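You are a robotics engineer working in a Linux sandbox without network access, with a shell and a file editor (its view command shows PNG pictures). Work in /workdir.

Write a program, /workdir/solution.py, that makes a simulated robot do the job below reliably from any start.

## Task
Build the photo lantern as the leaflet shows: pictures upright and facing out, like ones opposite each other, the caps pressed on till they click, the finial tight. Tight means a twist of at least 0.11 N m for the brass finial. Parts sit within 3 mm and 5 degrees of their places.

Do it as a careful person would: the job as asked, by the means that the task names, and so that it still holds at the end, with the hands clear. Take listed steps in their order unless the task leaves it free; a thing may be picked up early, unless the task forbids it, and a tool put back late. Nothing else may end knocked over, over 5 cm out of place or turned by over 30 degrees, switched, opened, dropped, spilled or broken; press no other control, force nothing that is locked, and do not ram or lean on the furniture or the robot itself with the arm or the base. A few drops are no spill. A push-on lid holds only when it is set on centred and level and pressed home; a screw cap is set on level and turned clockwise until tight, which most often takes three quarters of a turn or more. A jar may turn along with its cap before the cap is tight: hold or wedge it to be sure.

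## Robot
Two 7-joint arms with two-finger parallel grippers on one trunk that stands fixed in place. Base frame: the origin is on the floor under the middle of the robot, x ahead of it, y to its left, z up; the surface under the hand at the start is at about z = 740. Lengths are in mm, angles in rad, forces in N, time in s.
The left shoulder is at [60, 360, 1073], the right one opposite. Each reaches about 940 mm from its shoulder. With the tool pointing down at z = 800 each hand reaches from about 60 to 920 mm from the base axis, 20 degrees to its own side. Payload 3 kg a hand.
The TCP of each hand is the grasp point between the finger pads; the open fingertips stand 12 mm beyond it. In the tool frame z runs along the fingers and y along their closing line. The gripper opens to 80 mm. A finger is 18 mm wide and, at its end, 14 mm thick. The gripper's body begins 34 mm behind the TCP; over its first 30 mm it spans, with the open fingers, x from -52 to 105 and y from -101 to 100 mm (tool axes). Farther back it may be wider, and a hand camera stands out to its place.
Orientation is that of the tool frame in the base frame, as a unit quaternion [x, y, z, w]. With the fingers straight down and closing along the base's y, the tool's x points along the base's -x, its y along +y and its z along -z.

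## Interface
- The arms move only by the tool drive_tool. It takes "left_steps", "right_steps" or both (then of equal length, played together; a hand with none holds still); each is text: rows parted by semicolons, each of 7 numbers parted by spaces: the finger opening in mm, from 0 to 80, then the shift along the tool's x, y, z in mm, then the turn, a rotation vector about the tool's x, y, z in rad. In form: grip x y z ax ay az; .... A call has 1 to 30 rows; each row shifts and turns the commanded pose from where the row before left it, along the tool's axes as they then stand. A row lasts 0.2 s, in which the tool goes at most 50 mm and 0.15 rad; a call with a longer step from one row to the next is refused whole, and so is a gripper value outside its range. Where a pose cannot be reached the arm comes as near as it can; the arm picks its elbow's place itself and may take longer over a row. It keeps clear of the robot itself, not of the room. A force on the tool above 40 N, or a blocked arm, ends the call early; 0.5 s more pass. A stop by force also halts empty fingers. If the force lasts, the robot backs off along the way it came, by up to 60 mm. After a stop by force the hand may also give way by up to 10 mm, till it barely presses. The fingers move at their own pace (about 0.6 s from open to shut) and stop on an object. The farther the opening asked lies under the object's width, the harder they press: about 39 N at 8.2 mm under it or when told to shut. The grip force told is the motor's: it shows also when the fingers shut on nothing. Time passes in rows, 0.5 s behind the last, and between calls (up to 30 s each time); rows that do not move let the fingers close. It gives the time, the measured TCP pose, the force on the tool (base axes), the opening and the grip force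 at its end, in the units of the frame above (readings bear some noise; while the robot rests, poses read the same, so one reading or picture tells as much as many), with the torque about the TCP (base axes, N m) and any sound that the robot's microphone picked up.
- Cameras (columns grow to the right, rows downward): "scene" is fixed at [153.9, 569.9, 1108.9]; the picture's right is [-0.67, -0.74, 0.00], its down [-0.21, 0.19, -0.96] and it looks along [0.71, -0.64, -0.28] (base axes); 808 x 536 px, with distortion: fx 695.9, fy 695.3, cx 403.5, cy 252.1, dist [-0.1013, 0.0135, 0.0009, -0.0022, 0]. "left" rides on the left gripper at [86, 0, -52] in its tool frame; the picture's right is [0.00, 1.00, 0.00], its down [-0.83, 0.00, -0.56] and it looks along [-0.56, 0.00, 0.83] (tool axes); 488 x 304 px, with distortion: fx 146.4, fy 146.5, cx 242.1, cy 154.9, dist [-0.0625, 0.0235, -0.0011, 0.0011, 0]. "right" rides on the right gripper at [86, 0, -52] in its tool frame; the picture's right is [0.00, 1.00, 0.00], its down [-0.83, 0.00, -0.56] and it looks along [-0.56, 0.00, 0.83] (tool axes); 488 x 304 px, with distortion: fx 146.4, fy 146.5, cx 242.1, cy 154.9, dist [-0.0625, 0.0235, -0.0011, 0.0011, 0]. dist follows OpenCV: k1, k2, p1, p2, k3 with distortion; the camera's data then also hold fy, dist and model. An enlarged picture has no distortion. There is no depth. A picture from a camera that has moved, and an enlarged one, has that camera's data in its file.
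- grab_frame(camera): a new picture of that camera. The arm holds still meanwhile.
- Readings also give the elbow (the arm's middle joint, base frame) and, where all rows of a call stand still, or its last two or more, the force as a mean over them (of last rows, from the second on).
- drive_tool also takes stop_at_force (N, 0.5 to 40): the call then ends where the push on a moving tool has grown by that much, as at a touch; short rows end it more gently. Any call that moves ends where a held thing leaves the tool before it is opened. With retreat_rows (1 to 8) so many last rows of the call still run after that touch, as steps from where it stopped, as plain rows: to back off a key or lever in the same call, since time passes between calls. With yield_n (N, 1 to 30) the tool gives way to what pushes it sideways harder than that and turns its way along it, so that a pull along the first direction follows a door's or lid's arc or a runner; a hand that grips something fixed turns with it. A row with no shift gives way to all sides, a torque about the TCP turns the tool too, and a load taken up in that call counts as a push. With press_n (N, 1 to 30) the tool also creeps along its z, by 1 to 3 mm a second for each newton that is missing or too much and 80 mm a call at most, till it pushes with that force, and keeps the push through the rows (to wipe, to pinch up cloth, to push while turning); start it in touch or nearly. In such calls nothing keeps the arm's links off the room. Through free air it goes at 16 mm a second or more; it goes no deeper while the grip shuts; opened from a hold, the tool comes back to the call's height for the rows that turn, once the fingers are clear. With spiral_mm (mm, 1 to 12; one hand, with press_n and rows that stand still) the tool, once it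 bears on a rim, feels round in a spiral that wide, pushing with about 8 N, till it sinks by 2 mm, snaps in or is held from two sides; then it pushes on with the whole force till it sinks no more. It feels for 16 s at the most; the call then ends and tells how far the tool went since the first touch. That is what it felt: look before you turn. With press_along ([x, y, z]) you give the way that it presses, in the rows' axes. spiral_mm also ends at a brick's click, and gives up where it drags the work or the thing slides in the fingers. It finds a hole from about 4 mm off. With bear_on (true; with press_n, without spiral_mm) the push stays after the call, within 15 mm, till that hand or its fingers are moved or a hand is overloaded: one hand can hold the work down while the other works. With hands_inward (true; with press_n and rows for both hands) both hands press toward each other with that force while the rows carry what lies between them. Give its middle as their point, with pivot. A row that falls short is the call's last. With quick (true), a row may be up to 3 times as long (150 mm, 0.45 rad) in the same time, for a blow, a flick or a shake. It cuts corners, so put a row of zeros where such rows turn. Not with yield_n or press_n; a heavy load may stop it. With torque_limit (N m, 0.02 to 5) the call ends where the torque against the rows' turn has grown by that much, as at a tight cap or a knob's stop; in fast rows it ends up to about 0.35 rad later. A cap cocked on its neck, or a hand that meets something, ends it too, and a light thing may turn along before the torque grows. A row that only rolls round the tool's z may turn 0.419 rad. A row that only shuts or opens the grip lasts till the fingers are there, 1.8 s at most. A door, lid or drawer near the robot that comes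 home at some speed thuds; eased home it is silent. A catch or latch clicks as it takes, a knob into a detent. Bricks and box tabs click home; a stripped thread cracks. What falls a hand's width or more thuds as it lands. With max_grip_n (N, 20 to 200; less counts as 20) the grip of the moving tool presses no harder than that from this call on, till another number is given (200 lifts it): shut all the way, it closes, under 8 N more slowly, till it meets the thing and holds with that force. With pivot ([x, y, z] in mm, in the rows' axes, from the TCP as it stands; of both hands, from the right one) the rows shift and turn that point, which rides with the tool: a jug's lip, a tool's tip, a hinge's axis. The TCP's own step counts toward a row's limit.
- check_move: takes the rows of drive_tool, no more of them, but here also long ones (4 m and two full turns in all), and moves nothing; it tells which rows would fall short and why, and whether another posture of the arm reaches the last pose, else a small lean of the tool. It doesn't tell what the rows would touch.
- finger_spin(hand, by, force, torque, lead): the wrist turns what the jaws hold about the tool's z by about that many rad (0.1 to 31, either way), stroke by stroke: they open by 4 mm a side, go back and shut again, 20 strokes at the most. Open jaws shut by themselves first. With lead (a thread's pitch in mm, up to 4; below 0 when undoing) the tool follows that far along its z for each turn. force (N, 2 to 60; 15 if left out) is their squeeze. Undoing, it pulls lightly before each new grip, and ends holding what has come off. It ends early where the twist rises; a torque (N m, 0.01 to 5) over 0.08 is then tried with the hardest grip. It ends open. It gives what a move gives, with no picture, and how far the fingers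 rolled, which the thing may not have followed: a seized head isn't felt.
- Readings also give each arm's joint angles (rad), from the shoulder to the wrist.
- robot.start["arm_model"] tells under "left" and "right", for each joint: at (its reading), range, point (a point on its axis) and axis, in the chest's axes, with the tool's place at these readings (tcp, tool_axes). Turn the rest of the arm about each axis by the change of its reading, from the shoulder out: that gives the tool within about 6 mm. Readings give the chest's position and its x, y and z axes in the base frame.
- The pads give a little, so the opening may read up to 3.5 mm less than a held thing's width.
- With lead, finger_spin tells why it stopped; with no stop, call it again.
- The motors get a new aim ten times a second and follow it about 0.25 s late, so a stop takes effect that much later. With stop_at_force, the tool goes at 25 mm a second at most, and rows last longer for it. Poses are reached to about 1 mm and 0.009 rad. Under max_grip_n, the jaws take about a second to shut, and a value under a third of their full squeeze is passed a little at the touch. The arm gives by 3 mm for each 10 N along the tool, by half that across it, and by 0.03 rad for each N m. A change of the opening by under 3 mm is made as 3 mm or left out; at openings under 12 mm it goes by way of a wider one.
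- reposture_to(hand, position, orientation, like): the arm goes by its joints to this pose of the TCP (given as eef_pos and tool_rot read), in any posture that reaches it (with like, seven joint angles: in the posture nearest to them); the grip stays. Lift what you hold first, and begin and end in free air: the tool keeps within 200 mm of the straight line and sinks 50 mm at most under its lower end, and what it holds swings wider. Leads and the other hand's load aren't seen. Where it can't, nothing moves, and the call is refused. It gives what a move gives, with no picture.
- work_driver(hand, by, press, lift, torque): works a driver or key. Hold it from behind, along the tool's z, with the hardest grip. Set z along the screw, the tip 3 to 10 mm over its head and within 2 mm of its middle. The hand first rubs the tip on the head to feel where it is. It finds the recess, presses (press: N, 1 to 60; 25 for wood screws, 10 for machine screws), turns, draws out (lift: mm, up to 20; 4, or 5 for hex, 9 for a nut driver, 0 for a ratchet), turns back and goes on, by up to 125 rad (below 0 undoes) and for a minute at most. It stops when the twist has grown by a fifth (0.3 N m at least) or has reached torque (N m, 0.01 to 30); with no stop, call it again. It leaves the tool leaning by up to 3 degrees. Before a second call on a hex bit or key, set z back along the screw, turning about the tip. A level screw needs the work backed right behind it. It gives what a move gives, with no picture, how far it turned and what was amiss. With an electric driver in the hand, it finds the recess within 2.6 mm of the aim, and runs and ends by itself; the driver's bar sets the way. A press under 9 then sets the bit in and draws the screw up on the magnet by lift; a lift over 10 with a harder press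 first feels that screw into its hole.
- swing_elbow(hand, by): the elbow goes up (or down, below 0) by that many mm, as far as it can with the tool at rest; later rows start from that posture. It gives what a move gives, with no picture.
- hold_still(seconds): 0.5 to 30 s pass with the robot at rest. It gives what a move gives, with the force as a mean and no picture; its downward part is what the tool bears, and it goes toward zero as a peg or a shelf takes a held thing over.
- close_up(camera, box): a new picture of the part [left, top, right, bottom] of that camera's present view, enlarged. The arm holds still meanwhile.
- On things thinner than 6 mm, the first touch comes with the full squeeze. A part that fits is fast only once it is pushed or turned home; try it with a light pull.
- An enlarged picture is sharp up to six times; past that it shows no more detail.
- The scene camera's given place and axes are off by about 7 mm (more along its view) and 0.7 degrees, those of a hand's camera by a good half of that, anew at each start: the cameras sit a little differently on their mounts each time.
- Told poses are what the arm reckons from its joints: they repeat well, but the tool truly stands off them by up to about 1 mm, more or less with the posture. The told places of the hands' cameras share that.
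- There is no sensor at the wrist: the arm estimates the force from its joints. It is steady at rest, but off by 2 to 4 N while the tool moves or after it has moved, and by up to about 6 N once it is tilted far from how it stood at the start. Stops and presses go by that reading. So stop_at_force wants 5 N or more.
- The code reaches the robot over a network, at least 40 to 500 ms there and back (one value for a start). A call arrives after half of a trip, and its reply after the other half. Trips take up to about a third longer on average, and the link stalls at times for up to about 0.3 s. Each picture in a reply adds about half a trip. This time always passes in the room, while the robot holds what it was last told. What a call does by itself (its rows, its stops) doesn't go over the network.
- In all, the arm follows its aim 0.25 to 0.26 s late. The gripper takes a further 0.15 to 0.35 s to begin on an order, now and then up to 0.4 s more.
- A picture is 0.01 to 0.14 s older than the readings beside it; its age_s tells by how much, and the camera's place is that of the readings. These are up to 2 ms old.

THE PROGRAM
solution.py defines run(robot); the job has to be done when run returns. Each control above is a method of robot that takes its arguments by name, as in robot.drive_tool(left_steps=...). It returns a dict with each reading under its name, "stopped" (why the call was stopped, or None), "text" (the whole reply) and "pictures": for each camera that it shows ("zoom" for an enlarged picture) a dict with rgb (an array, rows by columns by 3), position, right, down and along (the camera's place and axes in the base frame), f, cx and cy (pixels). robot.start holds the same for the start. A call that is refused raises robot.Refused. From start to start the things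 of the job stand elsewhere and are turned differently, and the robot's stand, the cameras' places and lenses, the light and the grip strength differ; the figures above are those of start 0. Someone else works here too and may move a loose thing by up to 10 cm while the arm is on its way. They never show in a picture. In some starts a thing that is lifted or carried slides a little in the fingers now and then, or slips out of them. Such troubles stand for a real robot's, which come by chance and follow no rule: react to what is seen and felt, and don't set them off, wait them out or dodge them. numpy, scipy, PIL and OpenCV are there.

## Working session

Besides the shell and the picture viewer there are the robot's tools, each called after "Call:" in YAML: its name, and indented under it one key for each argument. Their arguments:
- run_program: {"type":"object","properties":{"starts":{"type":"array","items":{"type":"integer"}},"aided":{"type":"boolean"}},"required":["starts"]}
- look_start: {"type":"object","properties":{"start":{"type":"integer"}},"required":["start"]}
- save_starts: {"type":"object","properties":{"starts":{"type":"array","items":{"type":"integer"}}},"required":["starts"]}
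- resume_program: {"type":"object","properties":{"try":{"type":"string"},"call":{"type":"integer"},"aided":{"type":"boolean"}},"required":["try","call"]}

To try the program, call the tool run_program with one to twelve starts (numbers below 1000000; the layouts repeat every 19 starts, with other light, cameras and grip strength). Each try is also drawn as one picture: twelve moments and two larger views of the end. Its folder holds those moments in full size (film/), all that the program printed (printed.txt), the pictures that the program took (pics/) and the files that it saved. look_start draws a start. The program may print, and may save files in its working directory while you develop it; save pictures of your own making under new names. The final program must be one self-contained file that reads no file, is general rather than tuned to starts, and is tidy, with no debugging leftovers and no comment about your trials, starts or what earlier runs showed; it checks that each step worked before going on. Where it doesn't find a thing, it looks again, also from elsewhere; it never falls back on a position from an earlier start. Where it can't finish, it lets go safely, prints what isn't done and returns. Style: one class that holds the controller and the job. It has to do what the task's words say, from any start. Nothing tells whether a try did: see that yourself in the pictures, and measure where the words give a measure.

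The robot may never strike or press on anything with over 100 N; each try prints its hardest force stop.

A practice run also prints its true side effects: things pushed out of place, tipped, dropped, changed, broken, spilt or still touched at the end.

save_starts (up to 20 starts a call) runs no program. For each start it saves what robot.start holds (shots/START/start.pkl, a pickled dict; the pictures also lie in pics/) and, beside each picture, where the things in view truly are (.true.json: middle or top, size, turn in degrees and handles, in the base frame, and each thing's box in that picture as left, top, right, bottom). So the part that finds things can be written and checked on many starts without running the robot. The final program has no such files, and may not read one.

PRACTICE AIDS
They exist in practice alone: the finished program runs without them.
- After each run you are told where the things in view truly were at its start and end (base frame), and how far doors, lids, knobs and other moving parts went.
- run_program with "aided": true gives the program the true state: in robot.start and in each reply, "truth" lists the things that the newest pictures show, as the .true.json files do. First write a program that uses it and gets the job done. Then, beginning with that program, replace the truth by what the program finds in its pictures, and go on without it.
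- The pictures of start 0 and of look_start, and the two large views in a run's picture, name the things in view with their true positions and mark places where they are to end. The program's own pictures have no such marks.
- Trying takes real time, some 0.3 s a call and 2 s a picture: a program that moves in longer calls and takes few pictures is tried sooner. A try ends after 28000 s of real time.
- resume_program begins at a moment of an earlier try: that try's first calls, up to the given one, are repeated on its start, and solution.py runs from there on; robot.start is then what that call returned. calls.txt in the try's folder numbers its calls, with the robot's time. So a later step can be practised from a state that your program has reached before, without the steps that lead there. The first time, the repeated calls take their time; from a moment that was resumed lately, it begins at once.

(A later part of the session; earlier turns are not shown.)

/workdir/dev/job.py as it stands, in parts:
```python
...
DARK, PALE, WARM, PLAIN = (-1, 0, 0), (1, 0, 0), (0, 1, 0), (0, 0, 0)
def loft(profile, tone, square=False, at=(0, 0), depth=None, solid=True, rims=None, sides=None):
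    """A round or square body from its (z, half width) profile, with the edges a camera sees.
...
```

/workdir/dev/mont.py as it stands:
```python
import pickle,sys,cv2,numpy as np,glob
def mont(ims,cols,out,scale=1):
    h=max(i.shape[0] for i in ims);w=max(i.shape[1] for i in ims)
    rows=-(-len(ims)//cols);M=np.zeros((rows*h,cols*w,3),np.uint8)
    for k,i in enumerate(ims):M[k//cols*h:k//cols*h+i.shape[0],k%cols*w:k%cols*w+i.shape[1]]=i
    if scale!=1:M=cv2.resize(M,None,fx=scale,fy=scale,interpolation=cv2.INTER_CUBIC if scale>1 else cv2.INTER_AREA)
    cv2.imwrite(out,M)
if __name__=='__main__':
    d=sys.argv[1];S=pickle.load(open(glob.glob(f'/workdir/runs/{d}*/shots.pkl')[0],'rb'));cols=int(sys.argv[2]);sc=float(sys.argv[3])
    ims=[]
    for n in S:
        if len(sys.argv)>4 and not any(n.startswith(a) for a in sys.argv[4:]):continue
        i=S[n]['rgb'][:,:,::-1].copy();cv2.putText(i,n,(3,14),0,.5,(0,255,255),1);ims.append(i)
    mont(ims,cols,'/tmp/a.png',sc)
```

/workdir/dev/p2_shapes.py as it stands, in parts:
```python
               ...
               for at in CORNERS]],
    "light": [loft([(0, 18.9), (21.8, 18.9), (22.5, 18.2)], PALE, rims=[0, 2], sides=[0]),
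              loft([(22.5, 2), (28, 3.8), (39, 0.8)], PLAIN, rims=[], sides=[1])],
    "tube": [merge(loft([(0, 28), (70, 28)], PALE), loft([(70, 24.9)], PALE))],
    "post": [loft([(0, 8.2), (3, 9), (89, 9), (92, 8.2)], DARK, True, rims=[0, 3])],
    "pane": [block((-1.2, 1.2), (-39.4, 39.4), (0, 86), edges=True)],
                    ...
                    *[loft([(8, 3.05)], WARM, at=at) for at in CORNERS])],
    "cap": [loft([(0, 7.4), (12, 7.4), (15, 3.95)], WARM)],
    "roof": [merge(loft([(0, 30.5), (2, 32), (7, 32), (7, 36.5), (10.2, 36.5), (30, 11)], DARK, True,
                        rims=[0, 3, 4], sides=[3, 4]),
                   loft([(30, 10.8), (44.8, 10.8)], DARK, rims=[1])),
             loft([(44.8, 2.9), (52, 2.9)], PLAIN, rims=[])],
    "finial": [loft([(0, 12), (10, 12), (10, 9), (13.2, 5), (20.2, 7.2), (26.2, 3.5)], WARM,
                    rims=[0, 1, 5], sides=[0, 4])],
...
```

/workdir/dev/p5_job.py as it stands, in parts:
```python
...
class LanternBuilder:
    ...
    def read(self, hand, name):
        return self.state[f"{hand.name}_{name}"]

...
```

```bash
cd /workdir/dev && sed -n 1,330p p5_job.py
```

```text
# ---------------------------------------------------------------- the job

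def part(count, seats, entry, height, width, folds, yaws=(0,), spots=((0, 0),), spare=14, squeeze=200, score=0.6):
    """A kind of part: its seats on the base and how far over them it first meets the lantern; how high and
    how wide it is held, with which turns of the hand and where; into how many like turns it falls."""
    return Record(**locals())


SIDES = [upright(0, 0, DECK, k * 90 * DEG) @ pose((-ROD, 0, 0)) for k in range(4)]
PANE = dict(entry=POST_TOP - DECK, height=84.5, width=2.4, folds=1, yaws=(90, -90), spots=[(0, y) for y in (0, -18, 18)],
            spare=10, score=0.55)
KIT = {
    "base": part(1, [], 0, DECK + 13, 47.8, 4, yaws=range(0, 90, 15), score=0.5),
    "light": part(1, [pose((0, 0, DECK))], 7.3, 20.5, 37.8, 24),
    "tube": part(1, [pose((0, 0, DECK))], 7.3, 62, 56, 24, squeeze=20, score=0.4),
    "post": part(4, [pose((*at, POCKET_FLOOR)) for at in CORNERS], ROD_TOP - POCKET_FLOOR, 86, 18, 4, score=0.9),
    "dog": part(2, SIDES, **PANE),
    "hills": part(2, SIDES, **PANE),
    "frame": part(1, [pose((0, 0, POST_TOP))], ROD_TOP - POST_TOP, 6.5, 25, 4, yaws=(90, -90), spots=[(45.5, 0)]),
    "cap": part(4, [pose((*at, FRAME_TOP)) for at in CORNERS], ROD_TOP - FRAME_TOP, 14.5, 14.8, 24),
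    "roof": part(1, [pose((0, 0, FRAME_TOP - 7))], 7, 43.5, 21.6, 4, yaws=range(0, 90, 15)),
    "finial": part(1, [pose((0, 0, FRAME_TOP - 7 + 44.8))], 8.2, 13.5, 24, 24),
}
STEPS = ("light", "tube", "post", "dog", "hills", "frame", "cap", "roof", "finial")
PANES = ("dog", "hills")
FULL_STRETCH = 712.0
MOUNT_SPREAD = np.array([4, 4, 6, 0.005, 0.005, 0.005])
SCENE_SPREAD = np.array([8, 8, 16, 0.012, 0.012, 0.012])
POSE_SPREAD = np.array([0.3, 0.3, 0.3, 0.0007, 0.0007, 0.0007])
AIM_SCATTER = np.diag([0.4, 0.4, 0.4, 0.003, 0.003, 0.003]) ** 2
Setback = RuntimeError


class LanternBuilder:
    """Finds the kit, then takes one part after the other, lines it up by eye and seats it by feel."""

    def __init__(self, robot):
        self.robot = robot
        self.state = dict(robot.start)
        self.lenses = {name: dict(picture, rgb=None, size=np.array(picture["rgb"].shape[1::-1]))
                       for name, picture in robot.start["pictures"].items()}
        self.mounts = {name: np.zeros(6) for name in self.lenses}
        self.hands = [Record(name=name, side=side, grip=80.0, load=None, hold=None,
                             shoulder=np.add(robot.start["chest position"], robot.start["arm_model"][name]["point"][1]))
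                      for name, side in (("left", 1), ("right", -1))]
        for hand in self.hands:
            self.forget_aim(hand)
        self.table = 740.0
        self.things = []
        self.base = None

    # ------------------------------------------------------------ moving

    def call(self, control, **arguments):
        reply = getattr(self.robot, control)(**arguments)
        self.state.update(reply)
        for hand in self.hands:
            if hand.load:
                hand.load.T = self.tool(hand) @ hand.hold
        return reply

    def read(self, hand, name):
        return self.state[f"{hand.name}_{name}"]

    def tool(self, hand):
        return pose(self.read(hand, "eef_pos"), Rotation.from_quat(self.read(hand, "tool_rot")).as_rotvec())

    def forget_aim(self, hand):
        hand.aim, hand.doubt = self.tool(hand), AIM_SCATTER.copy()

    def note_aim(self, hand, aim):
        """The joints stop in small steps round the commanded pose: a Kalman filter keeps track of the latter."""
        carry = np.eye(6)
        carry[:3, 3:] = np.cross(np.eye(3), aim[:3, 3] - hand.aim[:3, 3]).T
        doubt = carry @ hand.doubt @ carry.T + 0.01 * AIM_SCATTER
        T = self.tool(hand)
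        miss = np.r_[T[:3, 3] - aim[:3, 3], turn_of(T @ inv(aim))]
        if miss @ np.linalg.solve(doubt + AIM_SCATTER, miss) > 45:
            return self.forget_aim(hand)
        gain = doubt @ np.linalg.inv(doubt + AIM_SCATTER)
        fix = gain @ miss
        hand.aim, hand.doubt = pose(aim[:3, 3] + fix[:3], fix[3:]) @ pose(-aim[:3, 3]) @ aim, doubt - gain @ doubt

    def drive(self, hand, rows, **options):
        """Play rows; gives why they were stopped, or None."""
        for first in range(0, len(rows), 30):
            some = rows[first:first + 30]
            text = ";".join(" ".join(f"{v:.6f}" for v in (hand.grip, *row)) for row in some)
            stopped = self.call("drive_tool", **{hand.name + "_steps": text}, **options)["stopped"]
            if stopped or "press_n" in options:
                self.forget_aim(hand)
                return stopped
            if np.any(some):
                self.note_aim(hand, functools.reduce(np.matmul, [pose(row[:3], row[3:]) for row in some], hand.aim))
        return None

    def go(self, hand, path, step=45.0, **options):
        """Straight from pose to pose, at most step mm a row."""
        T, rows = hand.aim, []
        for goal in path:
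            distance, angle = gap(T, goal)
            n = max(1, math.ceil(distance / step), math.ceil(angle / 0.14))
            shift, turn = (goal[:3, 3] - T[:3, 3]) / n, turn_of(inv(T) @ goal) / n
            for _ in range(n):
                rows.append((*(shift @ T[:3, :3]), *turn))
                T = pose(shift) @ T @ pose(turn=turn)
        return self.drive(hand, rows, **options)

    def set_grip(self, hand, opening, **options):
        hand.grip = min(80.0, opening)
        self.drive(hand, [np.zeros(6)] * 2, **options)

    @staticmethod
    def stretch(hand, T):
        """How far the wrist has to be from the shoulder for this tool pose."""
        away = T[:3, 3] - 207 * T[:3, 2] - hand.shoulder
        along = away @ T[:3, 2]
        return math.hypot(along, np.linalg.norm(away - along * T[:3, 2]) - 88)

    @staticmethod
    def twist(hand, T):
        """The tool's heading, and how far that is from the middle of the last joint's range."""
        away = T[:3, 3] - hand.shoulder
        middle = math.atan2(away[1], away[0]) - hand.side * 45 * DEG
        off = wrap(math.atan2(-T[0, 1], T[1, 1]) - middle)
        return middle + off, off

    def drawn_in(self, hand, T, limit=FULL_STRETCH - 12):
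        """The pose, drawn toward the shoulder as far as the arm's length and the leaflet ask."""
        back = pose((*(5 * unit(hand.shoulder[:2] - T[:2, 3])), 0))
        leaflets = [thing for thing in self.things if thing.kind == "leaflet"]
        for _ in range(60):
            if self.stretch(hand, T) < limit and self.clearance(T, hand.grip, leaflets) > 12:
                break
            T = back @ T
        return T

    def lifted(self, hand, T):
        """The pose, raised till the hand and its load pass over everything on the bench."""
        points = hand_corners(hand.grip)
        if hand.load:
            points = np.vstack([points, place(hand.hold, SKINS[hand.load.kind])])
        tops = [place(thing.T, SKINS[thing.kind])[:, 2].max() for thing in self.lying_about() if thing.kind != "leaflet"]
        return raised(T, max(0.0, max(tops + [self.table + ROD_TOP]) + 18 - place(T, points)[:, 2].min()))

    def travel(self, hand, goal):
        """Up, across and down to just over goal, turning the way that the last joint allows."""
        here = hand.aim
        ends = [self.lifted(hand, T) for T in (here, goal)]
        yaws = [self.twist(hand, T)[0] for T in ends]
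        first, last = (pose(turn=(0, 0, -yaw))[:3, :3] @ T[:3, :3] for yaw, T in zip(yaws, ends))
        swing = Rotation.from_matrix(first.T @ last).as_rotvec()
        n = 1 + int(max(gap(*ends)[0] / 42, (abs(yaws[1] - yaws[0]) + np.linalg.norm(swing)) / 0.15))
        path = [self.drawn_in(hand, ends[0], FULL_STRETCH)] if gap(here, ends[0])[0] > 1 else []
        for s in np.arange(1, n) / n:
            T = upright(*(ends[0][:3, 3] * (1 - s) + ends[1][:3, 3] * s), yaws[0] * (1 - s) + yaws[1] * s)
            T[:3, :3] = T[:3, :3] @ first @ pose(turn=swing * s)[:3, :3]
            path.append(self.drawn_in(hand, self.lifted(hand, T)))
        path.append(self.drawn_in(hand, ends[1], FULL_STRETCH + 1))
        stopped = self.go(hand, path)
        if stopped:
            raise Setback(f"stopped on the way: {stopped}")
        if gap(self.tool(hand), path[-1])[0] > 8:
            raise Setback("the arm does not get there")

    def park(self, hand):
        rest = tool_pose((470, 330 * hand.side, self.table + (500 if hand.side > 0 else 380)))
        if gap(self.tool(hand), rest)[0] > 20:
            self.travel(hand, rest)

    def other(self, hand):
        return self.hands[hand is self.hands[0]]

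    # ------------------------------------------------------------ looking

    def lying_about(self):
        return [thing for thing in self.things if all(thing is not hand.load for hand in self.hands)]

    def snap(self, camera, points, margin=10.0):
        """An enlarged picture that takes in these points."""
        lens = self.lenses[camera]
        hand = next((hand for hand in self.hands if hand.name == camera), None)
        if hand:
            told = self.tool(hand) @ CAMERA_MOUNT
        else:
            told = pose(lens["position"])
            told[:3, :3] = np.array([lens[k] for k in ("right", "down", "along")]).T
        error = pose(self.mounts[camera][:3], self.mounts[camera][3:])
        local = place(inv(told @ error), np.reshape(points, (-1, 3)))
        depth = np.maximum(local[:, 2:], 20.0)
        ray = np.clip(local[:, :2] / depth, -1.7, 1.7)
        r2 = (ray ** 2).sum(axis=1, keepdims=True)
        pixels = (lens["cx"], lens["cy"]) + lens["f"] * ray * (1 + lens["dist"][0] * r2 + lens["dist"][1] * r2 ** 2)
        border = lens["f"] * margin / depth
        low, high = (np.clip(p, 0, lens["size"]) for p in ((pixels - border).min(axis=0), (pixels + border).max(axis=0)))
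        half = lens["size"] / 2 * np.clip(((high - low) / lens["size"]).max(), 1 / 6, 0.62)
        middle = np.clip((low + high) / 2, half, lens["size"] - half)
        picture = self.robot.close_up(camera=camera, box=[int(v) for v in (*(middle - half), *(middle + half))])
        view = make_view(picture["pictures"]["zoom"], camera, self.read(hand, "eef_pos") if hand else None)
        view.T = view.told @ error
        view.opening = self.read(hand, "width") if hand else None
        view.hands = [(hand_shape(self.read(h, "width"), h is hand), self.tool(h)) for h in self.hands]
        return view

    def snap_thing(self, camera, thing, margin=10.0):
        return self.snap(camera, place(thing.T, SKINS[thing.kind][::5]), margin)

    def sight(self, view, thing, moves):
        """A thing as it should show in a view, with whatever may stand in its way."""
        eye, middle = view.T[:3, 3], thing.T[:3, 3]
        line = eye + np.outer(np.linspace(0, 1, 25), middle - eye)
        others = [(SHAPES[other.kind], other.T) for other in self.things if other is not thing
                  and np.linalg.norm(line - other.T[:3, 3], axis=1).min() < 190 and other.kind != "leaflet"]
        return sighting(view, SHAPES[thing.kind], thing.T, moves, others + view.hands)

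    def shift_thing(self, thing, T):
        """Note a thing's new pose; what is built on the base goes along with it."""
        if thing is self.base:
            for other in self.things:
                if other.seat is not None:
                    other.T = T @ inv(thing.T) @ other.T
        thing.T = T

    def locate(self, thing, views, reach, turn=0.12, rise=0.0, lean=0.0):
        """Fit a thing's pose to views, looking so far round its present one; gives the pose and its support."""
        spans = {0: (reach, reach / 8), 1: (reach, reach / 8)}
        if KIT[thing.kind].folds <= 4 and turn:
            spans[5] = (turn, turn / 4 if turn < 0.3 else 0.1)
        if rise > 1:
            spans[2] = (rise, 1.0)
        lean_x = 0.0 if thing.kind in PANES and not lean else lean
        lean_y = max(lean, 0.03) if thing.kind in PANES else lean
        values = {"thing": np.zeros(6)}
        sightings = [self.sight(view, thing, [("thing", thing.T, 1)]) for view in views]
        vote(sightings, values, "thing", spans, 1.5 * max(reach, rise) + 30 * min(turn, 0.2))
        spread = np.array([reach, reach, max(rise, 0.3), lean_x, lean_y, turn if 5 in spans else 0])
        refine(sightings, values, {"thing": spread}, (2.5, 1.5, 1.0, 0.7))
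        return moved(sightings[0], values), self.judge(sightings, values)

    def judge(self, sightings, values):
        return support_of(sightings)

    def survey(self, attempt=0):
        """Colour plans of the bench, from both sides, by the hands that are free."""
        free = [hand for hand in self.hands if not hand.load]
        x, y = ((620, 190), (660, 260), (570, 130))[attempt % 3]
        plans = []
        for side in (1, -1):
            hand = max(free, key=lambda hand: hand.side * side)
            if len(free) == 1:
                self.park(self.other(hand))
            hand.grip = 80.0
            across = side * y if hand.side == side else side * 40
            self.travel(hand, tool_pose((x, across, self.table + 290), tilt=12 * DEG))
            views = [self.snap(hand.name, [(ahead, across + aside, self.table + 20)], margin)
                     for ahead, margin in ((650, 135), (880, 135)) for aside in (-250, 0, 230)]
            plans.append(colour_plan(views, self.table))
        return plans

    def find(self, kind, plans, count):
        """Add up to count things of a kind, at the best places in the plans that nothing else takes."""
        views = [view for plan in plans for view in plan.views]
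        found = []
        for score, T in propose(plans, kind, count + 6):
            thing = Record(kind=kind, T=T, seat=None)
            if kind == "leaflet":
                if T[0, 3] > self.base.T[0, 3] + 50 and not found:
                    thing.T = T @ pose(turn=(0, LEAFLET_LEAN, 0))
                    found.append(thing)
            elif score > KIT[kind].score and not self.taken(thing, found):
                thing.T, support = self.locate(thing, views, 8, 0.8 if kind == "post" else 0.12)
                thing.merit = score + support * (kind not in ("cap", "finial"))
                if support > 0.5 or kind not in ("base", "frame"):
                    found.append(thing)
        if kind != "leaflet":
            found = sorted(found, key=lambda thing: -thing.merit)[:count]
        self.things += found
        return found

    def taken(self, thing, more):
        """Whether a thing's place is within another one, or behind the leaflet."""
        for other in self.lying_about() + more:
            at = place(inv(other.T), thing.T[:3, 3])
            size = np.abs(SKINS[other.kind][:, :2]).max(axis=0)
            if other.kind == "leaflet":
                if at[0] > -10 and abs(at[1]) < size[1] + 60:
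                    return True
            elif other.kind in KIT and (np.abs(at[:2]) < size + 6).all():
                return True
        return False

    def find_base(self):
        for attempt in range(3):
            plans = self.survey(attempt)
            old = self.things
            self.things = []
            found = self.find("base", plans, 1)
            self.things = old
            if found and self.base is None:
                self.base = found[0]
                self.things.append(self.base)
            if found:
                T = found[0].T
                turn = wrap(yaw_of(self.base.T) - yaw_of(T), 90 * DEG)
                self.shift_thing(self.base, upright(*T[:2, 3], self.table, yaw_of(self.base.T) - turn))
                return plans
        raise Setback("the base is not to be seen")

    def take_stock(self, plans=None):
        """Find the base and every part that is still loose."""
        plans = plans or self.find_base()
        self.things = [thing for thing in self.things if thing is self.base or thing.seat is not None
                       or thing.kind not in KIT or any(thing is hand.load for hand in self.hands)]
        for attempt in range(1, 4):
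            for kind in ("leaflet", "frame", "roof", "tube", "light", "dog", "hills", "post", "finial", "cap"):
                missing = self.missing(kind)
                if missing:
                    self.find(kind, plans, missing)
            if attempt == 3 or not any(self.missing(kind) for kind in STEPS):
                break
            plans = self.survey(attempt)
        if not any(thing.kind in ("rail", "board") for thing in self.things):
            self.things += [Record(kind="board" if thing.kind == "post" else "rail", seat=None,
                                   T=upright(*thing.T[:3, 3], yaw_of(thing.T)))
                            for thing in self.things if thing.kind in ("post",) + PANES]

    def missing(self, kind):
        return (KIT[kind].count if kind in KIT else 1) - sum(thing.kind == kind for thing in self.things)

    # ------------------------------------------------------------ learning how the cameras sit
```

```bash
cd /workdir/dev && sed -n 331,663p p5_job.py; cat wrap.py build.py fits.py off.py
```

```text
    def calibrate_on_fingers(self, hand):
        sightings = []
        for opening in (40, 80):
            self.set_grip(hand, opening)
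            self.call("hold_still", seconds=0.5)
            for side in (1, -1):
                view = self.snap(hand.name, place(self.tool(hand), (0, side * (opening / 2 + 5), 0)), 26)
                sightings.append(sighting(view, finger_marks(view.opening), view.tool, [("mount", view.told, -1)]))
        values = {"mount": np.zeros(6)}
        for s in sightings:
            s.view.T = s.view.told
        vote(sightings, values, "mount", {0: (12.8, 0.8), 1: (12.8, 0.8), 2: (19.5, 1.5)}, 22)
        refine(sightings, values, {"mount": MOUNT_SPREAD}, (2, 1.5, 1, 0.6))
        if self.judge(sightings, values) < 0.7:
            raise Setback(f"the {hand.name} camera does not show the fingers")
        self.mounts[hand.name] = values["mount"]
        return sightings

    def calibrate_on_base(self, hand, sightings):
        """Views of the base from four sides tell how the camera is turned on its mount."""
        self.park(self.other(hand))
        values, spreads = {"mount": self.mounts[hand.name].copy(), "base": np.zeros(6)}, {"mount": MOUNT_SPREAD}
        spreads["base"] = np.array([3, 3, 3, 0, 0, 0.02])
        sightings, base = list(sightings), self.base.T
        for n, (x, y, yaw, tilt) in enumerate([(-100, 0, 0, 28), (-70, -20, 50, 10), (-40, 30, 0, 0), (-30, 70, -85, 5)]):
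            at = base[:3, 3] + (x, y * hand.side, 225)
            self.travel(hand, self.drawn_in(hand, tool_pose(at, yaw * hand.side * DEG, tilt * DEG)))
            self.call("hold_still", seconds=0.5)
            views = [self.snap_thing(hand.name, self.base, 4), self.snap(hand.name, base[:3, 3] + 64 * UP, 45)]
            T, support = self.locate(self.base, views, 6, 0.04)
            if support < 0.75 or gap(T, base)[0] > (4 if n else 9):
                raise Setback("the base has moved")
            base = self.base.T = T if n == 0 else base
            values[n], spreads[n] = np.zeros(6), POSE_SPREAD
            for view in views:
                view.T = view.told
                moves = [("base", base, 1), (n, pose(view.tool[:3, 3]), -1), ("mount", view.told, -1)]
                sightings.append(sighting(view, SHAPES["base"], base, moves, view.hands))
        refine(sightings, values, spreads, (3, 2, 1.5, 1, 0.8))
        self.judge(sightings[-2:], values)
        self.mounts[hand.name] = values["mount"]
        self.base.T = base @ pose(values["base"][:3], values["base"][3:])
        self.table = self.base.T[2, 3]

    def calibrate_scene(self):
        views = [self.snap_thing("scene", self.base, 30)]
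        values = {"mount": np.zeros(6)}
        sightings = [self.sight(view, self.base, [("mount", view.told, -1)]) for view in views]
        vote(sightings, values, "mount", {0: (32, 0.8), 1: (32, 0.8)}, 45)
        refine(sightings, values, {"mount": SCENE_SPREAD * (2, 2, 1, 1, 1, 1)}, (4, 3, 2, 1.5, 1, 0.7))
        self.mounts["scene"] = values["mount"]
        self.scene_helps = self.judge(sightings, values) > 0.55

    def get_ready(self):
        for hand in self.hands:
            self.travel(hand, tool_pose((620, 190 * hand.side, self.table + 290), tilt=12 * DEG))
        fingers = {hand.name: self.calibrate_on_fingers(hand) for hand in self.hands}
        self.take_stock()
        for hand in self.hands[::-1]:
            for attempt in range(4):
                try:
                    self.calibrate_on_base(hand, fingers[hand.name])
                    break
                except Setback:
                    if attempt == 3:
                        raise
                    self.take_stock()
        self.park(self.hands[0])
        self.calibrate_scene()

    # ------------------------------------------------------------ choosing a hand and a grip

    def clearance(self, T, opening, things):
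        """How near the hand at T comes to these things, the table and the bench's ends."""
        corners = place(T, hand_corners(opening))
        room = min(corners[:, 2].min() - self.table + 2, WORK_Y[1] - np.abs(corners[:, 1]).max() + 0)
        back = inv(T)
        points = [place(back @ thing.T, SKINS[thing.kind]) for thing in things
                  if np.linalg.norm(thing.T[:3, 3] - T[:3, 3]) < (700 if thing.kind == "leaflet" else 330)]
        points = np.vstack(points + [np.zeros((0, 3))])
        near = (np.abs(points[:, 0] - 28) < 100) & (np.abs(points[:, 1]) < 122) & (points[:, 2] < 32)
        return min(room, box_distance(hand_boxes(opening), points[near]))

    def effort(self, hand, T, rise, opening, things, bound):
        """How awkward a tool pose is, with the way straight up from it; infinite where it won't do."""
        stretch = max(self.stretch(hand, raised(T, h)) for h in (0, rise))
        twist = abs(self.twist(hand, T)[1]) / DEG
        if stretch > FULL_STRETCH or twist > 152:
            return math.inf
        cost = (max(stretch - 685, 0) / 14) ** 2 + (max(twist - 90, 0) / 45) ** 2 + stretch / 400 + twist / 400
        if cost >= bound:
            return math.inf
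        room = self.clearance(T, opening, things)
        return cost + max(9 - room, 0) ** 2 / 16 if room > 1 else math.inf

    def easiest(self, hand, thing, T, grip, rise, things, bound, leans=(0,)):
        """The least awkward of the like ways to put the tool to a thing at T, as (effort, tool pose)."""
        kit, best = KIT[thing.kind], (math.inf, None)
        for lean in leans:
            for k in range(kit.folds):
                tool = T @ pose(turn=(0, 0, 2 * math.pi * k / kit.folds)) @ grip @ pose(turn=(lean * DEG, 0, 0))
                extra = abs(lean) * 0.6
                cost = extra + self.effort(hand, tool, rise, kit.width + kit.spare, things, min(bound, best[0]) - extra)
                if cost < best[0]:
                    best = (cost, tool)
        return best

    def plan(self, thing, goal):
        """The best hand and grip to take a thing and put it at goal."""
        kit = KIT[thing.kind]
        things = [other for other in self.things if other is not thing]
        best = Record(cost=math.inf)
        leans = sorted(range(-18, 19, 2), key=abs) if thing.kind in PANES else (0,)
        for tilt in [0] if thing.kind == "finial" else sorted(range(-50, 51, 5), key=abs):
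            dip = FINGER_TIP * (math.cos(tilt * DEG) - 1) + 9 * abs(math.sin(tilt * DEG))
            for hand, yaw, spot in itertools.product(self.hands, kit.yaws, kit.spots):
                cost = (tilt / 20) ** 2 + (0.5 if spot != kit.spots[0] else 0)
                if cost + 2.5 >= best.cost:
                    continue
                grip = tool_pose((*spot, kit.height + dip), yaw * DEG, tilt * DEG)
                putting = self.easiest(hand, thing, goal, grip, kit.entry + 10, things, best.cost - cost - 1.2)
                if putting[1] is None:
                    continue
                cost += putting[0]
                taking = self.easiest(hand, thing, thing.T, grip, 40, things, best.cost - cost, leans)
                if cost + taking[0] < best.cost:
                    best = Record(cost=cost + taking[0], hand=hand, thing=thing, grip=grip,
                                  take=inv(thing.T) @ taking[1], put=putting[1])
        return best

    def free_seats(self, kind):
        """The sets of seats that the loose things of a kind may still go to."""
        built = [thing for thing in self.things if thing.seat is not None]
        if kind not in PANES:
            return [[seat for seat in KIT[kind].seats
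                     if not any(thing.kind == kind and gap(thing.seat, seat)[0] < 1 for thing in built)]]
        sets = []
        for pair in (SIDES[0::2], SIDES[1::2]):
            there = {i: thing.kind for thing in built if thing.kind in PANES
                     for i, seat in enumerate(pair) if gap(thing.seat, seat)[0] < 1}
            if set(there.values()) <= {kind} and len(there) == sum(thing.kind == kind for thing in built):
                sets.append([seat for i, seat in enumerate(pair) if i not in there])
        return sets

    def share_out(self, kind, seats):
        """Plans that pair the loose things of a kind with these seats, at the least effort in all."""
        loose = [thing for thing in self.things if thing.kind == kind and thing.seat is None]
        if len(loose) < len(seats):
            raise Setback(f"a {kind} is not to be seen")
        plans = [[self.plan(thing, self.base.T @ seat) for thing in loose] for seat in seats]
        for seat, row in zip(seats, plans):
            for plan in row:
                plan.seat = seat
        return min(([row[i] for row, i in zip(plans, order)] for order in itertools.permutations(range(len(seats)))),
                   key=lambda chosen: sum(plan.cost for plan in chosen))

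    def choose(self, kind):
        """The plan for the next thing of a kind: the far seats come first."""
        best = (math.inf, None)
        for n, seats in enumerate(self.free_seats(kind)):
            plans = self.share_out(kind, seats)
            cost = sum(plan.cost for plan in plans) + 6 * n
            if kind == "dog" and len(seats) == 2:
                cost += sum(plan.cost for plan in self.share_out("hills", SIDES[1 - n::2]))
            if cost < best[0]:
                best = (cost, max(plans, key=lambda plan: (self.base.T @ plan.seat)[0, 3]))
        if best[1] is None:
            raise Setback(f"no grip reaches for the {kind}")
        return best[1]

    # ------------------------------------------------------------ taking a part

    def follow(self, plan, reach):
        """Look at the thing that is to be taken; gives the tool pose that takes it."""
        thing = plan.thing
        view = self.snap_thing(plan.hand.name, thing, reach + 4)
        T, support = self.locate(thing, [view], reach, 0.02 * reach)
        if support < 0.5:
            raise Setback(f"the {thing.kind} is not where it was")
        self.shift_thing(thing, T)
        return T @ plan.take

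    def take(self, plan):
        hand, thing, kit = plan.hand, plan.thing, KIT[plan.thing.kind]
        self.park(self.other(hand))
        hand.grip = min(80.0, kit.width + kit.spare)
        goal = thing.T @ plan.take
        self.travel(hand, goal)
        goal = self.follow(plan, 8)
        over = SKINS[thing.kind][:, 2].max() - kit.height + 28
        for height, options in ((over, {}), (0, dict(stop_at_force=9))):
            if self.go(hand, [raised(goal, height)], 30, **options):
                raise Setback(f"the hand met something over the {thing.kind}")
            goal = self.follow(plan, 4)
        self.go(hand, [goal])
        self.set_grip(hand, 0, max_grip_n=kit.squeeze)
        if not kit.width - 5 < self.read(hand, "width") < kit.width + 2:
            raise Setback(f"the fingers missed the {thing.kind}")
        hand.load, hand.hold = thing, inv(plan.grip)
        if self.go(hand, [raised(hand.aim, 20)], 5) or self.go(hand, [raised(hand.aim, 25)], 10):
            raise Setback(f"the {thing.kind} does not come up")

    # ------------------------------------------------------------ seating a part

    def watch_load(self, plan, reach):
        """Measure the load and the lantern together, by the hand's camera and the scene's."""
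        hand, thing, kit = plan.hand, plan.thing, KIT[plan.thing.kind]
        tool, base = self.tool(hand), self.base.T
        mouth = raised(base @ plan.seat, kit.entry)
        meeting = np.vstack([place(T, SKINS[thing.kind][SKINS[thing.kind][:, 2] < 12]) for T in (mouth, thing.T)])
        views = [self.snap_thing(hand.name, thing, 6), self.snap_thing(hand.name, self.base, 5),
                 self.snap(hand.name, meeting, 8)]
        if self.scene_helps:
            views += [self.snap_thing("scene", thing, 8), self.snap_thing("scene", self.base, 8)]
        values = {name: np.zeros(6) for name in ("base", "load", "scene")}
        spreads = dict(base=np.array([reach, reach, 0.6, 0.001, 0.001, 0.004 * reach]),
                       load=np.array([3, 0.5, 3, 0.01, 0.05, 0.01]), scene=np.array([1.5, 1.5, 1.5, 0.001, 0.001, 0.002]))
        hosts = [self.base] + [other for other in self.things if other.seat is not None and other.kind in ("frame", "roof")]
        of_load, of_base = [], []
        for view in views:
            drift = [("scene", base, 1)] if view.camera == "scene" else []
            of_load.append(self.sight(view, thing, [("load", tool, 1)] + drift))
            for host in hosts:
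                own = [] if host is self.base else [(host.kind, host.T, 1)]
                values[host.kind] = np.zeros(6)
                spreads.setdefault(host.kind, np.array([0.5, 0.5, 0.4, 0.002, 0.002, 0.01]))
                of_base.append(self.sight(view, host, own + [("base", base, 1)] + drift))
        near = [[s for s in group if s.view.camera != "scene"] for group in (of_load, of_base)]
        vote(near[0], values, "load", {0: (reach, 0.5), 2: (reach, 0.7), 4: (0.02 * reach, 0.012)}, 2.5 * reach)
        vote(near[1], values, "base", {0: (reach, 0.6), 1: (reach, 0.6), 5: (0.008 * reach, 0.01)}, 2 * reach)
        refine(of_load + of_base, values, spreads, (2, 1.4, 1, 0.7))
        self.judge(of_load + of_base, values)
        if support_of(near[0]) < 0.45:
            raise Setback(f"the {thing.kind} is not in the fingers as it should be")
        if support_of(near[1]) < 0.5:
            raise Setback("the base is not where it was")
        thing.T = moved(near[0][0], values)
        hand.hold = inv(tool) @ thing.T
        for host, s in zip(hosts, near[1]):
            self.shift_thing(host, moved(s, values))

    def seat_goal(self, plan):
        """The tool pose that has the load in its seat."""
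        thing, hand = plan.thing, plan.hand
        seat = self.base.T @ plan.seat
        host = {"roof": "frame", "finial": "roof"}.get(thing.kind)
        if host:
            host = next(other for other in self.things if other.kind == host)
            seat = host.T @ inv(host.seat) @ plan.seat
        folds = KIT[thing.kind].folds
        turn = yaw_of(inv(seat) @ plan.put @ hand.hold)
        turn -= wrap(turn, 2 * math.pi / folds) if folds <= 4 else 0
        return seat @ pose(turn=(0, 0, turn)) @ inv(hand.hold)

    def line_up(self, plan):
        """Bring the load just over its seat, till the cameras show it in line."""
        hand, kit = plan.hand, KIT[plan.thing.kind]
        self.travel(hand, raised(self.seat_goal(plan), kit.entry + 6))
        self.watch_load(plan, 7)
        for height in (7, 5, 4, 4):
            if self.go(hand, [raised(self.seat_goal(plan), kit.entry + height)], 20):
                raise Setback(f"the {plan.thing.kind} met something over its seat")
            self.watch_load(plan, 3)
            miss, angle = self.out_of_line(plan)
            if miss < 0.4 and angle < 0.008:
                break
        self.go(hand, [raised(self.seat_goal(plan), kit.entry + 3)])

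    def out_of_line(self, plan):
        hand = plan.hand
        now, seated = hand.aim @ hand.hold, self.seat_goal(plan) @ hand.hold
        return float(np.linalg.norm((now - seated)[:2, 3])), gap(now, seated)[1]

    def height_over_seat(self, plan):
        return (self.tool(plan.hand) @ plan.hand.hold - self.seat_goal(plan) @ plan.hand.hold)[2, 3]

    def lower(self, plan):
        """Feel the load down into its seat; gives how far over the seat it stopped."""
        kit, goal = KIT[plan.thing.kind], self.seat_goal(plan)
        legs = [(kit.entry - 6, 1.5), (kit.entry / 2, 5), (7, 5)] if kit.entry > 30 else []
        for height, step in legs + [(-1.5, 1.5)]:
            if self.go(plan.hand, [raised(goal, height)], step, stop_at_force=7):
                break
        return self.height_over_seat(plan)

    def let_go(self, plan):
        hand, kit = plan.hand, KIT[plan.thing.kind]
        self.set_grip(hand, kit.width + min(kit.spare, 10))
        hand.load = None
        self.go(hand, [raised(hand.aim, 30)], 15)

    def confirm(self, plan):
        """Look whether the thing sits in its seat."""
        thing = plan.thing
        views = [self.snap_thing(plan.hand.name, thing, 8)]
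        T, support = self.locate(thing, views, 2, 0.04, rise=6, lean=0.01)
        seat = self.base.T @ plan.seat
        print(thing.kind, np.round((inv(seat) @ T)[:3, 3], 1), round(support, 2))
        thing.T = T

    def install(self, kind):
        plan = self.choose(kind)
        hand, thing = plan.hand, plan.thing
        self.take(plan)
        for attempt in range(3):
            self.line_up(plan)
            left = self.lower(plan)
            if left < 1.5 or kind in ("cap", "finial"):
                break
        else:
            raise Setback(f"the {kind} does not go in")
        if kind == "cap":
            self.drive(hand, [np.zeros(6)] * 10, press_n=28, press_along=list(-UP @ self.tool(hand)[:3, :3]))
        if kind == "finial":
            self.call("finger_spin", hand=hand.name, by=25, force=15, torque=0.17, lead=1.0)
        T = self.seat_goal(plan) @ hand.hold
        self.let_go(plan)
        thing.T, thing.seat = T, plan.seat @ pose(turn=(0, 0, yaw_of(inv(self.base.T @ plan.seat) @ T)))
        self.confirm(plan)

    def build(self):
        if self.base is None:
            self.get_ready()
        for kind in STEPS:
            while sum(thing.kind == kind and thing.seat is not None for thing in self.things) < KIT[kind].count:
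                self.install(kind)
        for hand in self.hands:
            self.park(hand)


def run(robot):
    LanternBuilder(robot).build()
import pickle,time,os,sys,traceback,inspect,importlib.util,glob
spec=importlib.util.spec_from_file_location('job','/workdir/dev/job.py');job=importlib.util.module_from_spec(spec);spec.loader.exec_module(job)
globals().update({k:v for k,v in vars(job).items() if not k.startswith('__') and k!='run'})
np.set_printoptions(precision=2,suppress=True,linewidth=200)
def draw(view,items,name=''):
    im=view.rgb[:,:,::-1].astype(np.uint8).copy()
    for s,T in items:
        sc=scan_edges(Record(view=view,shape=s.shape,T=T,moves=[],others=s.others),{},.5)
        if sc is None:continue
        for p,t in zip(sc.pixels,sc.outer):cv2.circle(im,tuple(np.rint(p*8).astype(int)),6,(0,255,0) if t else (255,0,255),-1,cv2.LINE_AA,3)
    im=cv2.resize(im,(488,308),interpolation=cv2.INTER_AREA) if im.shape[1]>500 else im
    cv2.putText(im,name,(3,14),0,.5,(0,255,255),1);return im
class Proxy:
    def __init__(s,r,n=0):s._r=r;s.n=n;s.start=r.start;s.Refused=r.Refused;s.f=open('log.txt','a');s.t0=time.time();s.truth=None
    def log(s,*a):print(*a,file=s.f,flush=True)
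    def __getattr__(s,name):
        def f(**k):
            r=getattr(s._r,name)(**k);s.n+=1
            if r.get('truth'):s.truth=r['truth']
            if name in('close_up','grab_frame'):return r
            h=k.get('hand') or ('left' if 'left_steps' in k else 'right' if 'right_steps' in k else None)
            who='<'.join(x.function for x in inspect.stack(0)[1:7] if x.function not in('call','drive','go','run','build','f','install','main'))
            o={a:b for a,b in k.items() if not a.endswith('_steps') and a not in('hand','press_along')}
            if h and h+'_eef_pos' in r:
                s.log(f"#{s.n} t{r['t']} {h[0]} {who} n{k.get(h+'_steps','').count(';')+1} {o or ''} p{r[h+'_eef_pos']} F{r[h+'_wrist_force']} Mz{r[h+'_ft_torque'][2]} w{r[h+'_width']}/{r[h+'_grip_force']} q{r[h+'_joint angles'][3]:.2f},{r[h+'_joint angles'][6]:.2f}".replace(', ',','),(r['stopped'] or '')[:90],{a[:60]:b for a,b in r.items() if not a.startswith(('left_','right_','chest','left j','right j','stopped')) and a not in('t','text','stopped','pictures','truth')} or '')
                if name!='drive_tool' or (r['stopped'] and 'as was asked' not in r['stopped']) or 'press_n' in k:s.log('    TEXT',' | '.join(l for l in r['text'].split('\n') if not l.startswith(('left_','right_','chest','t:','truth','left joints','right joints'))))
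            elif name!='hold_still':s.log(f'#{s.n} {name} {who}',r['text'][:600])
            return r
        return f
class Dev(job.LanternBuilder):
    nfit=0
    def log(s,*a):s.robot.log(*a)
    def judge(s,sightings,values):
        sup=super().judge(sightings,values);st=[x.function for x in inspect.stack(0)[1:4]]
        if 'find' in st:return sup
        s.nfit+=1;V={}
        for x in sightings:V.setdefault(id(x.view),[]).append(x)
        ims=[draw(L[0].view,[(x,moved(x,values)) for x in L],f'{s.nfit} {st[0]}<{st[1]} '+' '.join(f'{x.share:.2f}' for x in L)) for L in list(V.values())[:6]]
        os.makedirs('fits',exist_ok=True);cv2.imwrite(f'fits/{s.nfit:04d}.jpg',np.hstack([cv2.resize(i,(488,308)) for i in ims]),[1,88])
        s.log(f'  fit{s.nfit} {st[0]}<{st[1]} {sup:.2f}',' '.join(f'{x.view.camera[0]}{x.share:.2f}/{x.count}' for x in sightings[:15]),' '.join(f'{k}={v*[1,1,1,1e3,1e3,1e3]}' for k,v in values.items() if v.any()))
        return sup
    def take_stock(s,*a,**k):
        r=super().take_stock(*a,**k)
        s.log('STOCK',' '.join(f"{t.kind}({t.T[0,3]:.0f},{t.T[1,3]:.0f},{t.T[2,3]:.0f},{yaw_of(t.T)/DEG:.0f}|{getattr(t,'merit',0):.2f})" for t in s.things if t.kind not in('rail','board')));return r
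    def choose(s,kind):
        t0=time.time();p=super().choose(kind);h=p.hand;T=p.thing.T@p.take
        s.log(f'PLAN {kind} {h.name} cost {p.cost:.1f} from {p.thing.T[:3,3]} seat {p.seat[:3,3]} tilt {math.asin(-p.grip[2,0])/DEG:.0f} spot {p.grip[:3,3]} yaw {s.twist(h,T)[0]/DEG:.0f}>{s.twist(h,p.put)[0]/DEG:.0f} stretch {s.stretch(h,T):.0f} {s.stretch(h,p.put):.0f} lean {math.asin(T[2,1])/DEG:.0f} ({time.time()-t0:.1f}s)');return p
    def note_aim(s,hand,aim):
        T=s.tool(hand);super().note_aim(hand,aim);s.log('    aim',np.round(T[:3,3]-aim[:3,3],1),np.rint(turn_of(T@inv(aim))*1e3),f'{hand.doubt[0,0]**.5:.2f}')
    def out_of_line(s,plan):
        r=super().out_of_line(plan);s.log(f'  line {r[0]:.2f} {r[1]*1e3:.1f}');return r
    def lower(s,plan):
        r=super().lower(plan);s.log(f'  lowered {r:.2f}',s.out_of_line(plan));return r
    def install(s,kind):
        d={k:v for k,v in vars(s).items() if k!='robot'};d['state']={k:v for k,v in s.state.items() if k!='pictures'}
        pickle.dump(d,open(f'state{s.robot.n}.pkl','wb'));s.log(f'==== {kind} call {s.robot.n} real {time.time()-s.robot.t0:.0f}')
        return super().install(kind)
def run(robot,resume=None,n=0,fn=None):
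    if resume:
        b=Dev.__new__(Dev);vars(b).update(pickle.load(open(glob.glob(f'/workdir/runs/{resume}*/state{n}.pkl')[0],'rb')));b.robot=Proxy(robot,n);[b.forget_aim(h) for h in b.hands if not hasattr(h,'aim')]
    else:b=Dev(Proxy(robot))
    try:
        if fn:
            g=dict(globals());exec(open(fn).read(),g);g['main'](b)
        else:b.build()
    except Exception:
        b.log(traceback.format_exc());print(traceback.format_exc()[-500:])
    b.log('END real',time.time()-b.robot.t0)
import sys
src=''.join(open(f'/workdir/dev/{f}.py').read() for f in('p1_geo','p2_shapes','p3_fit','p4_find','p5_job'))
open('/workdir/dev/job.py','w').write(src)
if len(sys.argv)>1 and sys.argv[1]=='final':open('/workdir/solution.py','w').write(src)
else:open('/workdir/solution.py','w').write("import sys; sys.path.insert(0,'/workdir/dev')\nimport wrap\ndef run(robot):\n    wrap.run(robot,%s)\n"%', '.join(sys.argv[1:]))
import sys,glob,cv2,numpy as np
d=glob.glob(f'/workdir/runs/{sys.argv[1]}*')[0];ims=[]
for a in sys.argv[2:]:
    n,_,sel=a.partition(':');im=cv2.imread(f'{d}/fits/{int(n):04d}.jpg');T=[im[:,i:i+488] for i in range(0,im.shape[1],488)]
    ims+=[T[int(c)] for c in sel] if sel else T
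from mont import mont
mont(ims,min(3,len(ims)),'/tmp/a.png',1)
import pickle,glob,sys
for f in('p1_geo','p2_shapes','p3_fit'):exec(open(f'/workdir/dev/{f}.py').read())
from mont import mont
np.set_printoptions(precision=2,suppress=True,linewidth=160)
def shots(n):return pickle.load(open(glob.glob(f'/workdir/runs/{n}*/shots.pkl')[0],'rb'))
def draw(view,items,scale=2,name=''):
    im=cv2.resize(view.rgb[:,:,::-1].astype(np.uint8),None,fx=scale,fy=scale,interpolation=cv2.INTER_CUBIC)
    for shape,T in items:
        eye=view.T[:3,3];sc=view.f/np.linalg.norm(T[:3,3]-eye)
        P,W,tone=outline(shape,place(inv(T),eye),max(.4,5/sc))
        if len(P)==0:continue
        px,d=project(view,place(T,P))
        for p,t,dd in zip(px,tone,d):
            if dd>10 and abs(p).max()<5000:cv2.circle(im,tuple(np.rint(((p+.5)*scale-.5)*8).astype(int)),7,(0,255,0) if t.any() else (255,0,255),-1,cv2.LINE_AA,3)
    cv2.putText(im,name,(3,14),0,.5,(0,255,255),1)
    return im
def fitdims(make,dims,obs,radii=(2,1,.6,.5),free=None):
    """obs: list of (view,T); fits shape dims and nothing else"""
    dims=dict(dims);keys=free or list(dims)
    for rad in radii:
        Js=[];ms=[];ws=[]
        for view,T,*oth in obs:
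            s=sighting(view,make(dims),T,[],oth[0] if oth else ());sc=scan_edges(s,{},rad)
            if sc is None:continue
            off,cl=pick_edges(sc);eye=place(inv(T),view.T[:3,3]);J=[]
            from scipy.spatial import cKDTree
            for k in keys:
                P,W=map(np.vstack,zip(*[edge_points(p,eye,.1) for p in make({**dims,k:dims[k]+.05})]))
                i=cKDTree(P).query(sc.local)[1];d=P[i]-sc.local;d-=(d*W[i]).sum(1)[:,None]*W[i]
                J.append(((project(view,place(T,sc.local+d))[0]-sc.pixels)*sc.normal).sum(1)/.05)
            Js.append(np.array(J).T);ms.append(off);ws.append(np.c_[cl,sc.reach])
        J=np.vstack(Js);m=np.concatenate(ms);w=np.vstack(ws);x=np.zeros(len(keys))
        for t in(.5,.3,.2):
            W=w[:,0]/(1+((m-J@x)/np.maximum(t*w[:,1],.6))**2)
            x=np.linalg.solve(J.T@(J*W[:,None])+np.eye(len(keys))*3,J.T@(m*W))
        for k,v in zip(keys,x):dims[k]+=v
    return {k:round(float(v),2) for k,v in dims.items()}
```

View /workdir/start0/pics/000_scene.png

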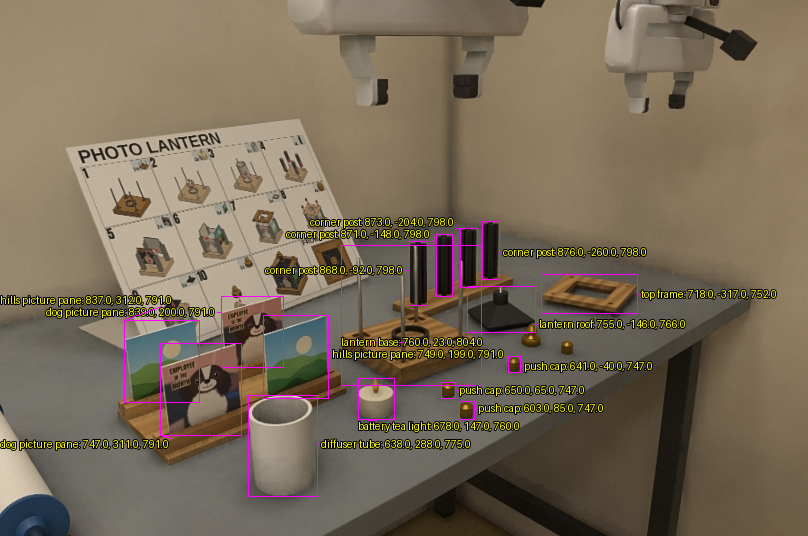

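```bash
cd /workdir/dev && python3 - <<'E'
s=open('p2_shapes.py').read()
s=s.replace('''    "light": [loft([(0, 18.9), (21.8, 18.9), (22.5, 18.2)], PALE, rims=[0, 2], sides=[0]),
              loft([(22.5, 2), (28, 3.8), (39, 0.8)], PLAIN, rims=[], sides=[1])],''','''    "light": [loft([(1, 18.9), (21.8, 18.9), (22.4, 18.2)], PALE, rims=[0, 2], sides=[0]),
              loft([(22.5, 2), (28.5, 3.7), (39.5, 0.6)], PLAIN, rims=[], sides=[1])],''')
s=s.replace('loft([(0, 8.2), (3, 9), (89, 9), (92, 8.2)], DARK, True, rims=[0, 3])','loft([(0, 8.3), (3, 9.1), (89, 9.1), (92, 8.3)], DARK, True, rims=[0, 3])')
s=s.replace('loft([(0, 7.4), (12, 7.4), (15, 3.95)], WARM)','loft([(0, 7.4), (12.2, 7.4), (15.2, 4)], WARM)')
s=s.replace('''[loft([(0, 12), (10, 12), (10, 9), (13.2, 5), (20.2, 7.2), (26.2, 3.5)], WARM,''','''[loft([(0, 12), (10.2, 12), (10.2, 9.3), (13.3, 4), (19.2, 7.3), (26.3, 3.7)], WARM,''')
s=s.replace('''loft([(30, 10.8), (44.8, 10.8)], DARK, rims=[1])),
             loft([(44.8, 2.9), (52, 2.9)], PLAIN, rims=[])],''','''loft([(30, 10.8), (45.2, 10.8)], DARK, rims=[1])),
             loft([(45.2, 2.9), (53.2, 2.9)], PLAIN, rims=[])],''')
open('p2_shapes.py','w').write(s)
s=open('p5_job.py').read()
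s=s.replace("FRAME_TOP - 7 + 44.8))], 8.2","FRAME_TOP - 7 + 45.2))], 8.2")
open('p5_job.py','w').write(s)
E
python3 build.py "'008',68"; cat /tmp/p1.py; ls /workdir/runs
```

```text
import sys;sys.path.insert(0,'/workdir/dev')
from wrap import *
from mont import mont
P=pickle.load(open('/workdir/runs/010_start0/parts.pkl','rb'))
if __name__=='__main__':
  ims=[]
  for k in sys.argv[1:]:
    for v in P[k]:
        w=v['views'][2 if len(v['views'])>2 else 0] if isinstance(v,dict) else v
        ims.append(cv2.resize(w.rgb[:,:,::-1],(484,323),interpolation=cv2.INTER_AREA))
  mont(ims,4,'/tmp/a.png',1)
002_start0
003_start0
004_start0
005_start0
006_start0
007_start1
007_start29
007_start3
007_start5
007_start53
007_start7
008_start0
009_start0
010_start0
```

Call:
resume_program:
  try: "008_start0"
  call: 68

```text
start 0: the program ran to its end; ended at 135 s after 71 calls; force stops 0; side effects: ln post0 is still touched; picture: runs/011_start0/film.png
truly, at the start (base frame, mm): lantern base middle [760.0, 23.0, 804.0], turned -94.0 degrees; battery tea light middle [678.0, 147.0, 760.0], turned -170.0 degrees; diffuser tube middle [638.0, 288.0, 775.0], turned -160.0 degrees; top frame middle [718.0, -317.0, 752.0], turned -74.0 degrees; lantern roof middle [755.0, -146.0, 766.0], turned -112.0 degrees; corner post middle [868.0, -92.0, 798.0], turned -87.0 degrees; dog picture pane middle [747.0, 311.0, 791.0], turned -89.0 degrees; corner post middle [871.0, -148.0, 798.0], turned -87.0 degrees; hills picture pane middle [749.0, 199.0, 791.0], turned -89.0 degrees; corner post middle [873.0, -204.0, 798.0], turned -87.0 degrees; dog picture pane middle [839.0, 200.0, 791.0], turned -89.0 degrees; corner post middle [876.0, -260.0, 798.0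], turned -87.0 degrees; hills picture pane middle [837.0, 312.0, 791.0], turned -89.0 degrees; push cap middle [650.0, 65.0, 747.0], turned 170.0 degrees; push cap middle [603.0, 85.0, 747.0], turned 170.0 degrees; push cap middle [641.0, -40.0, 747.0], turned 147.0 degrees
truly, at the end (base frame, mm): lantern base middle [760.0, 23.0, 804.0], turned -94.0 degrees; battery tea light middle [760.0, 23.0, 784.0], turned 110.0 degrees; diffuser tube middle [760.0, 22.0, 799.0], turned 151.0 degrees; top frame middle [718.0, -317.0, 752.0], turned -74.0 degrees; lantern roof middle [755.0, -146.0, 766.0], turned -112.0 degrees; corner post middle [808.0, 63.0, 932.0], turned -95.0 degrees; dog picture pane middle [747.0, 311.0, 791.0], turned -89.0 degrees; corner post middle [871.0, -148.0, 798.0], turned -87.0 degrees; hills picture pane middle [749.0, 199.0, 791.0], turned -89.0 degrees; corner post middle [873.0, -204.0, 798.0], turned -87.0 degrees; dog picture pane middle [839.0, 200.0, 791.0], turned -89.0 degrees; corner post middle [876.0, -260.0, 798.0], turned -87.0 degrees; hills picture pane middle [837.0, 312.0, 791.0], turned -89.0 degrees; push cap middle [650.0, 65.0, 747.0], turned 170.0 degrees; push cap middle [603.0, 85.0, 747.0], turned 170.0 degrees; push cap middle [641.0, -40.0, 747.0], turned 147.0 degrees
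light [0.5 2.2 1. ] 0.86
tube [0.5 0.2 0.6] 1.0
nd)
    ~~~~~~~~~~~~^^^^^^
  File "/workdir/dev/wrap.py", line 57, in install
    return super().install(kind)
           ~~~~~~~~~~~~~~~^^^^^^
  File "/workdir/dev/job.py", line 1228, in install
    self.line_up(plan)
    ~~~~~~~~~~~~^^^^^^
  File "/workdir/dev/job.py", line 1181, in line_up
    self.watch_load(plan, 7)
    ~~~~~~~~~~~~~~~^^^^^^^^^
  File "/workdir/dev/job.py", line 1158, in watch_load
    raise Setback("the base is not where it was")
RuntimeError: the base is not where it was
```

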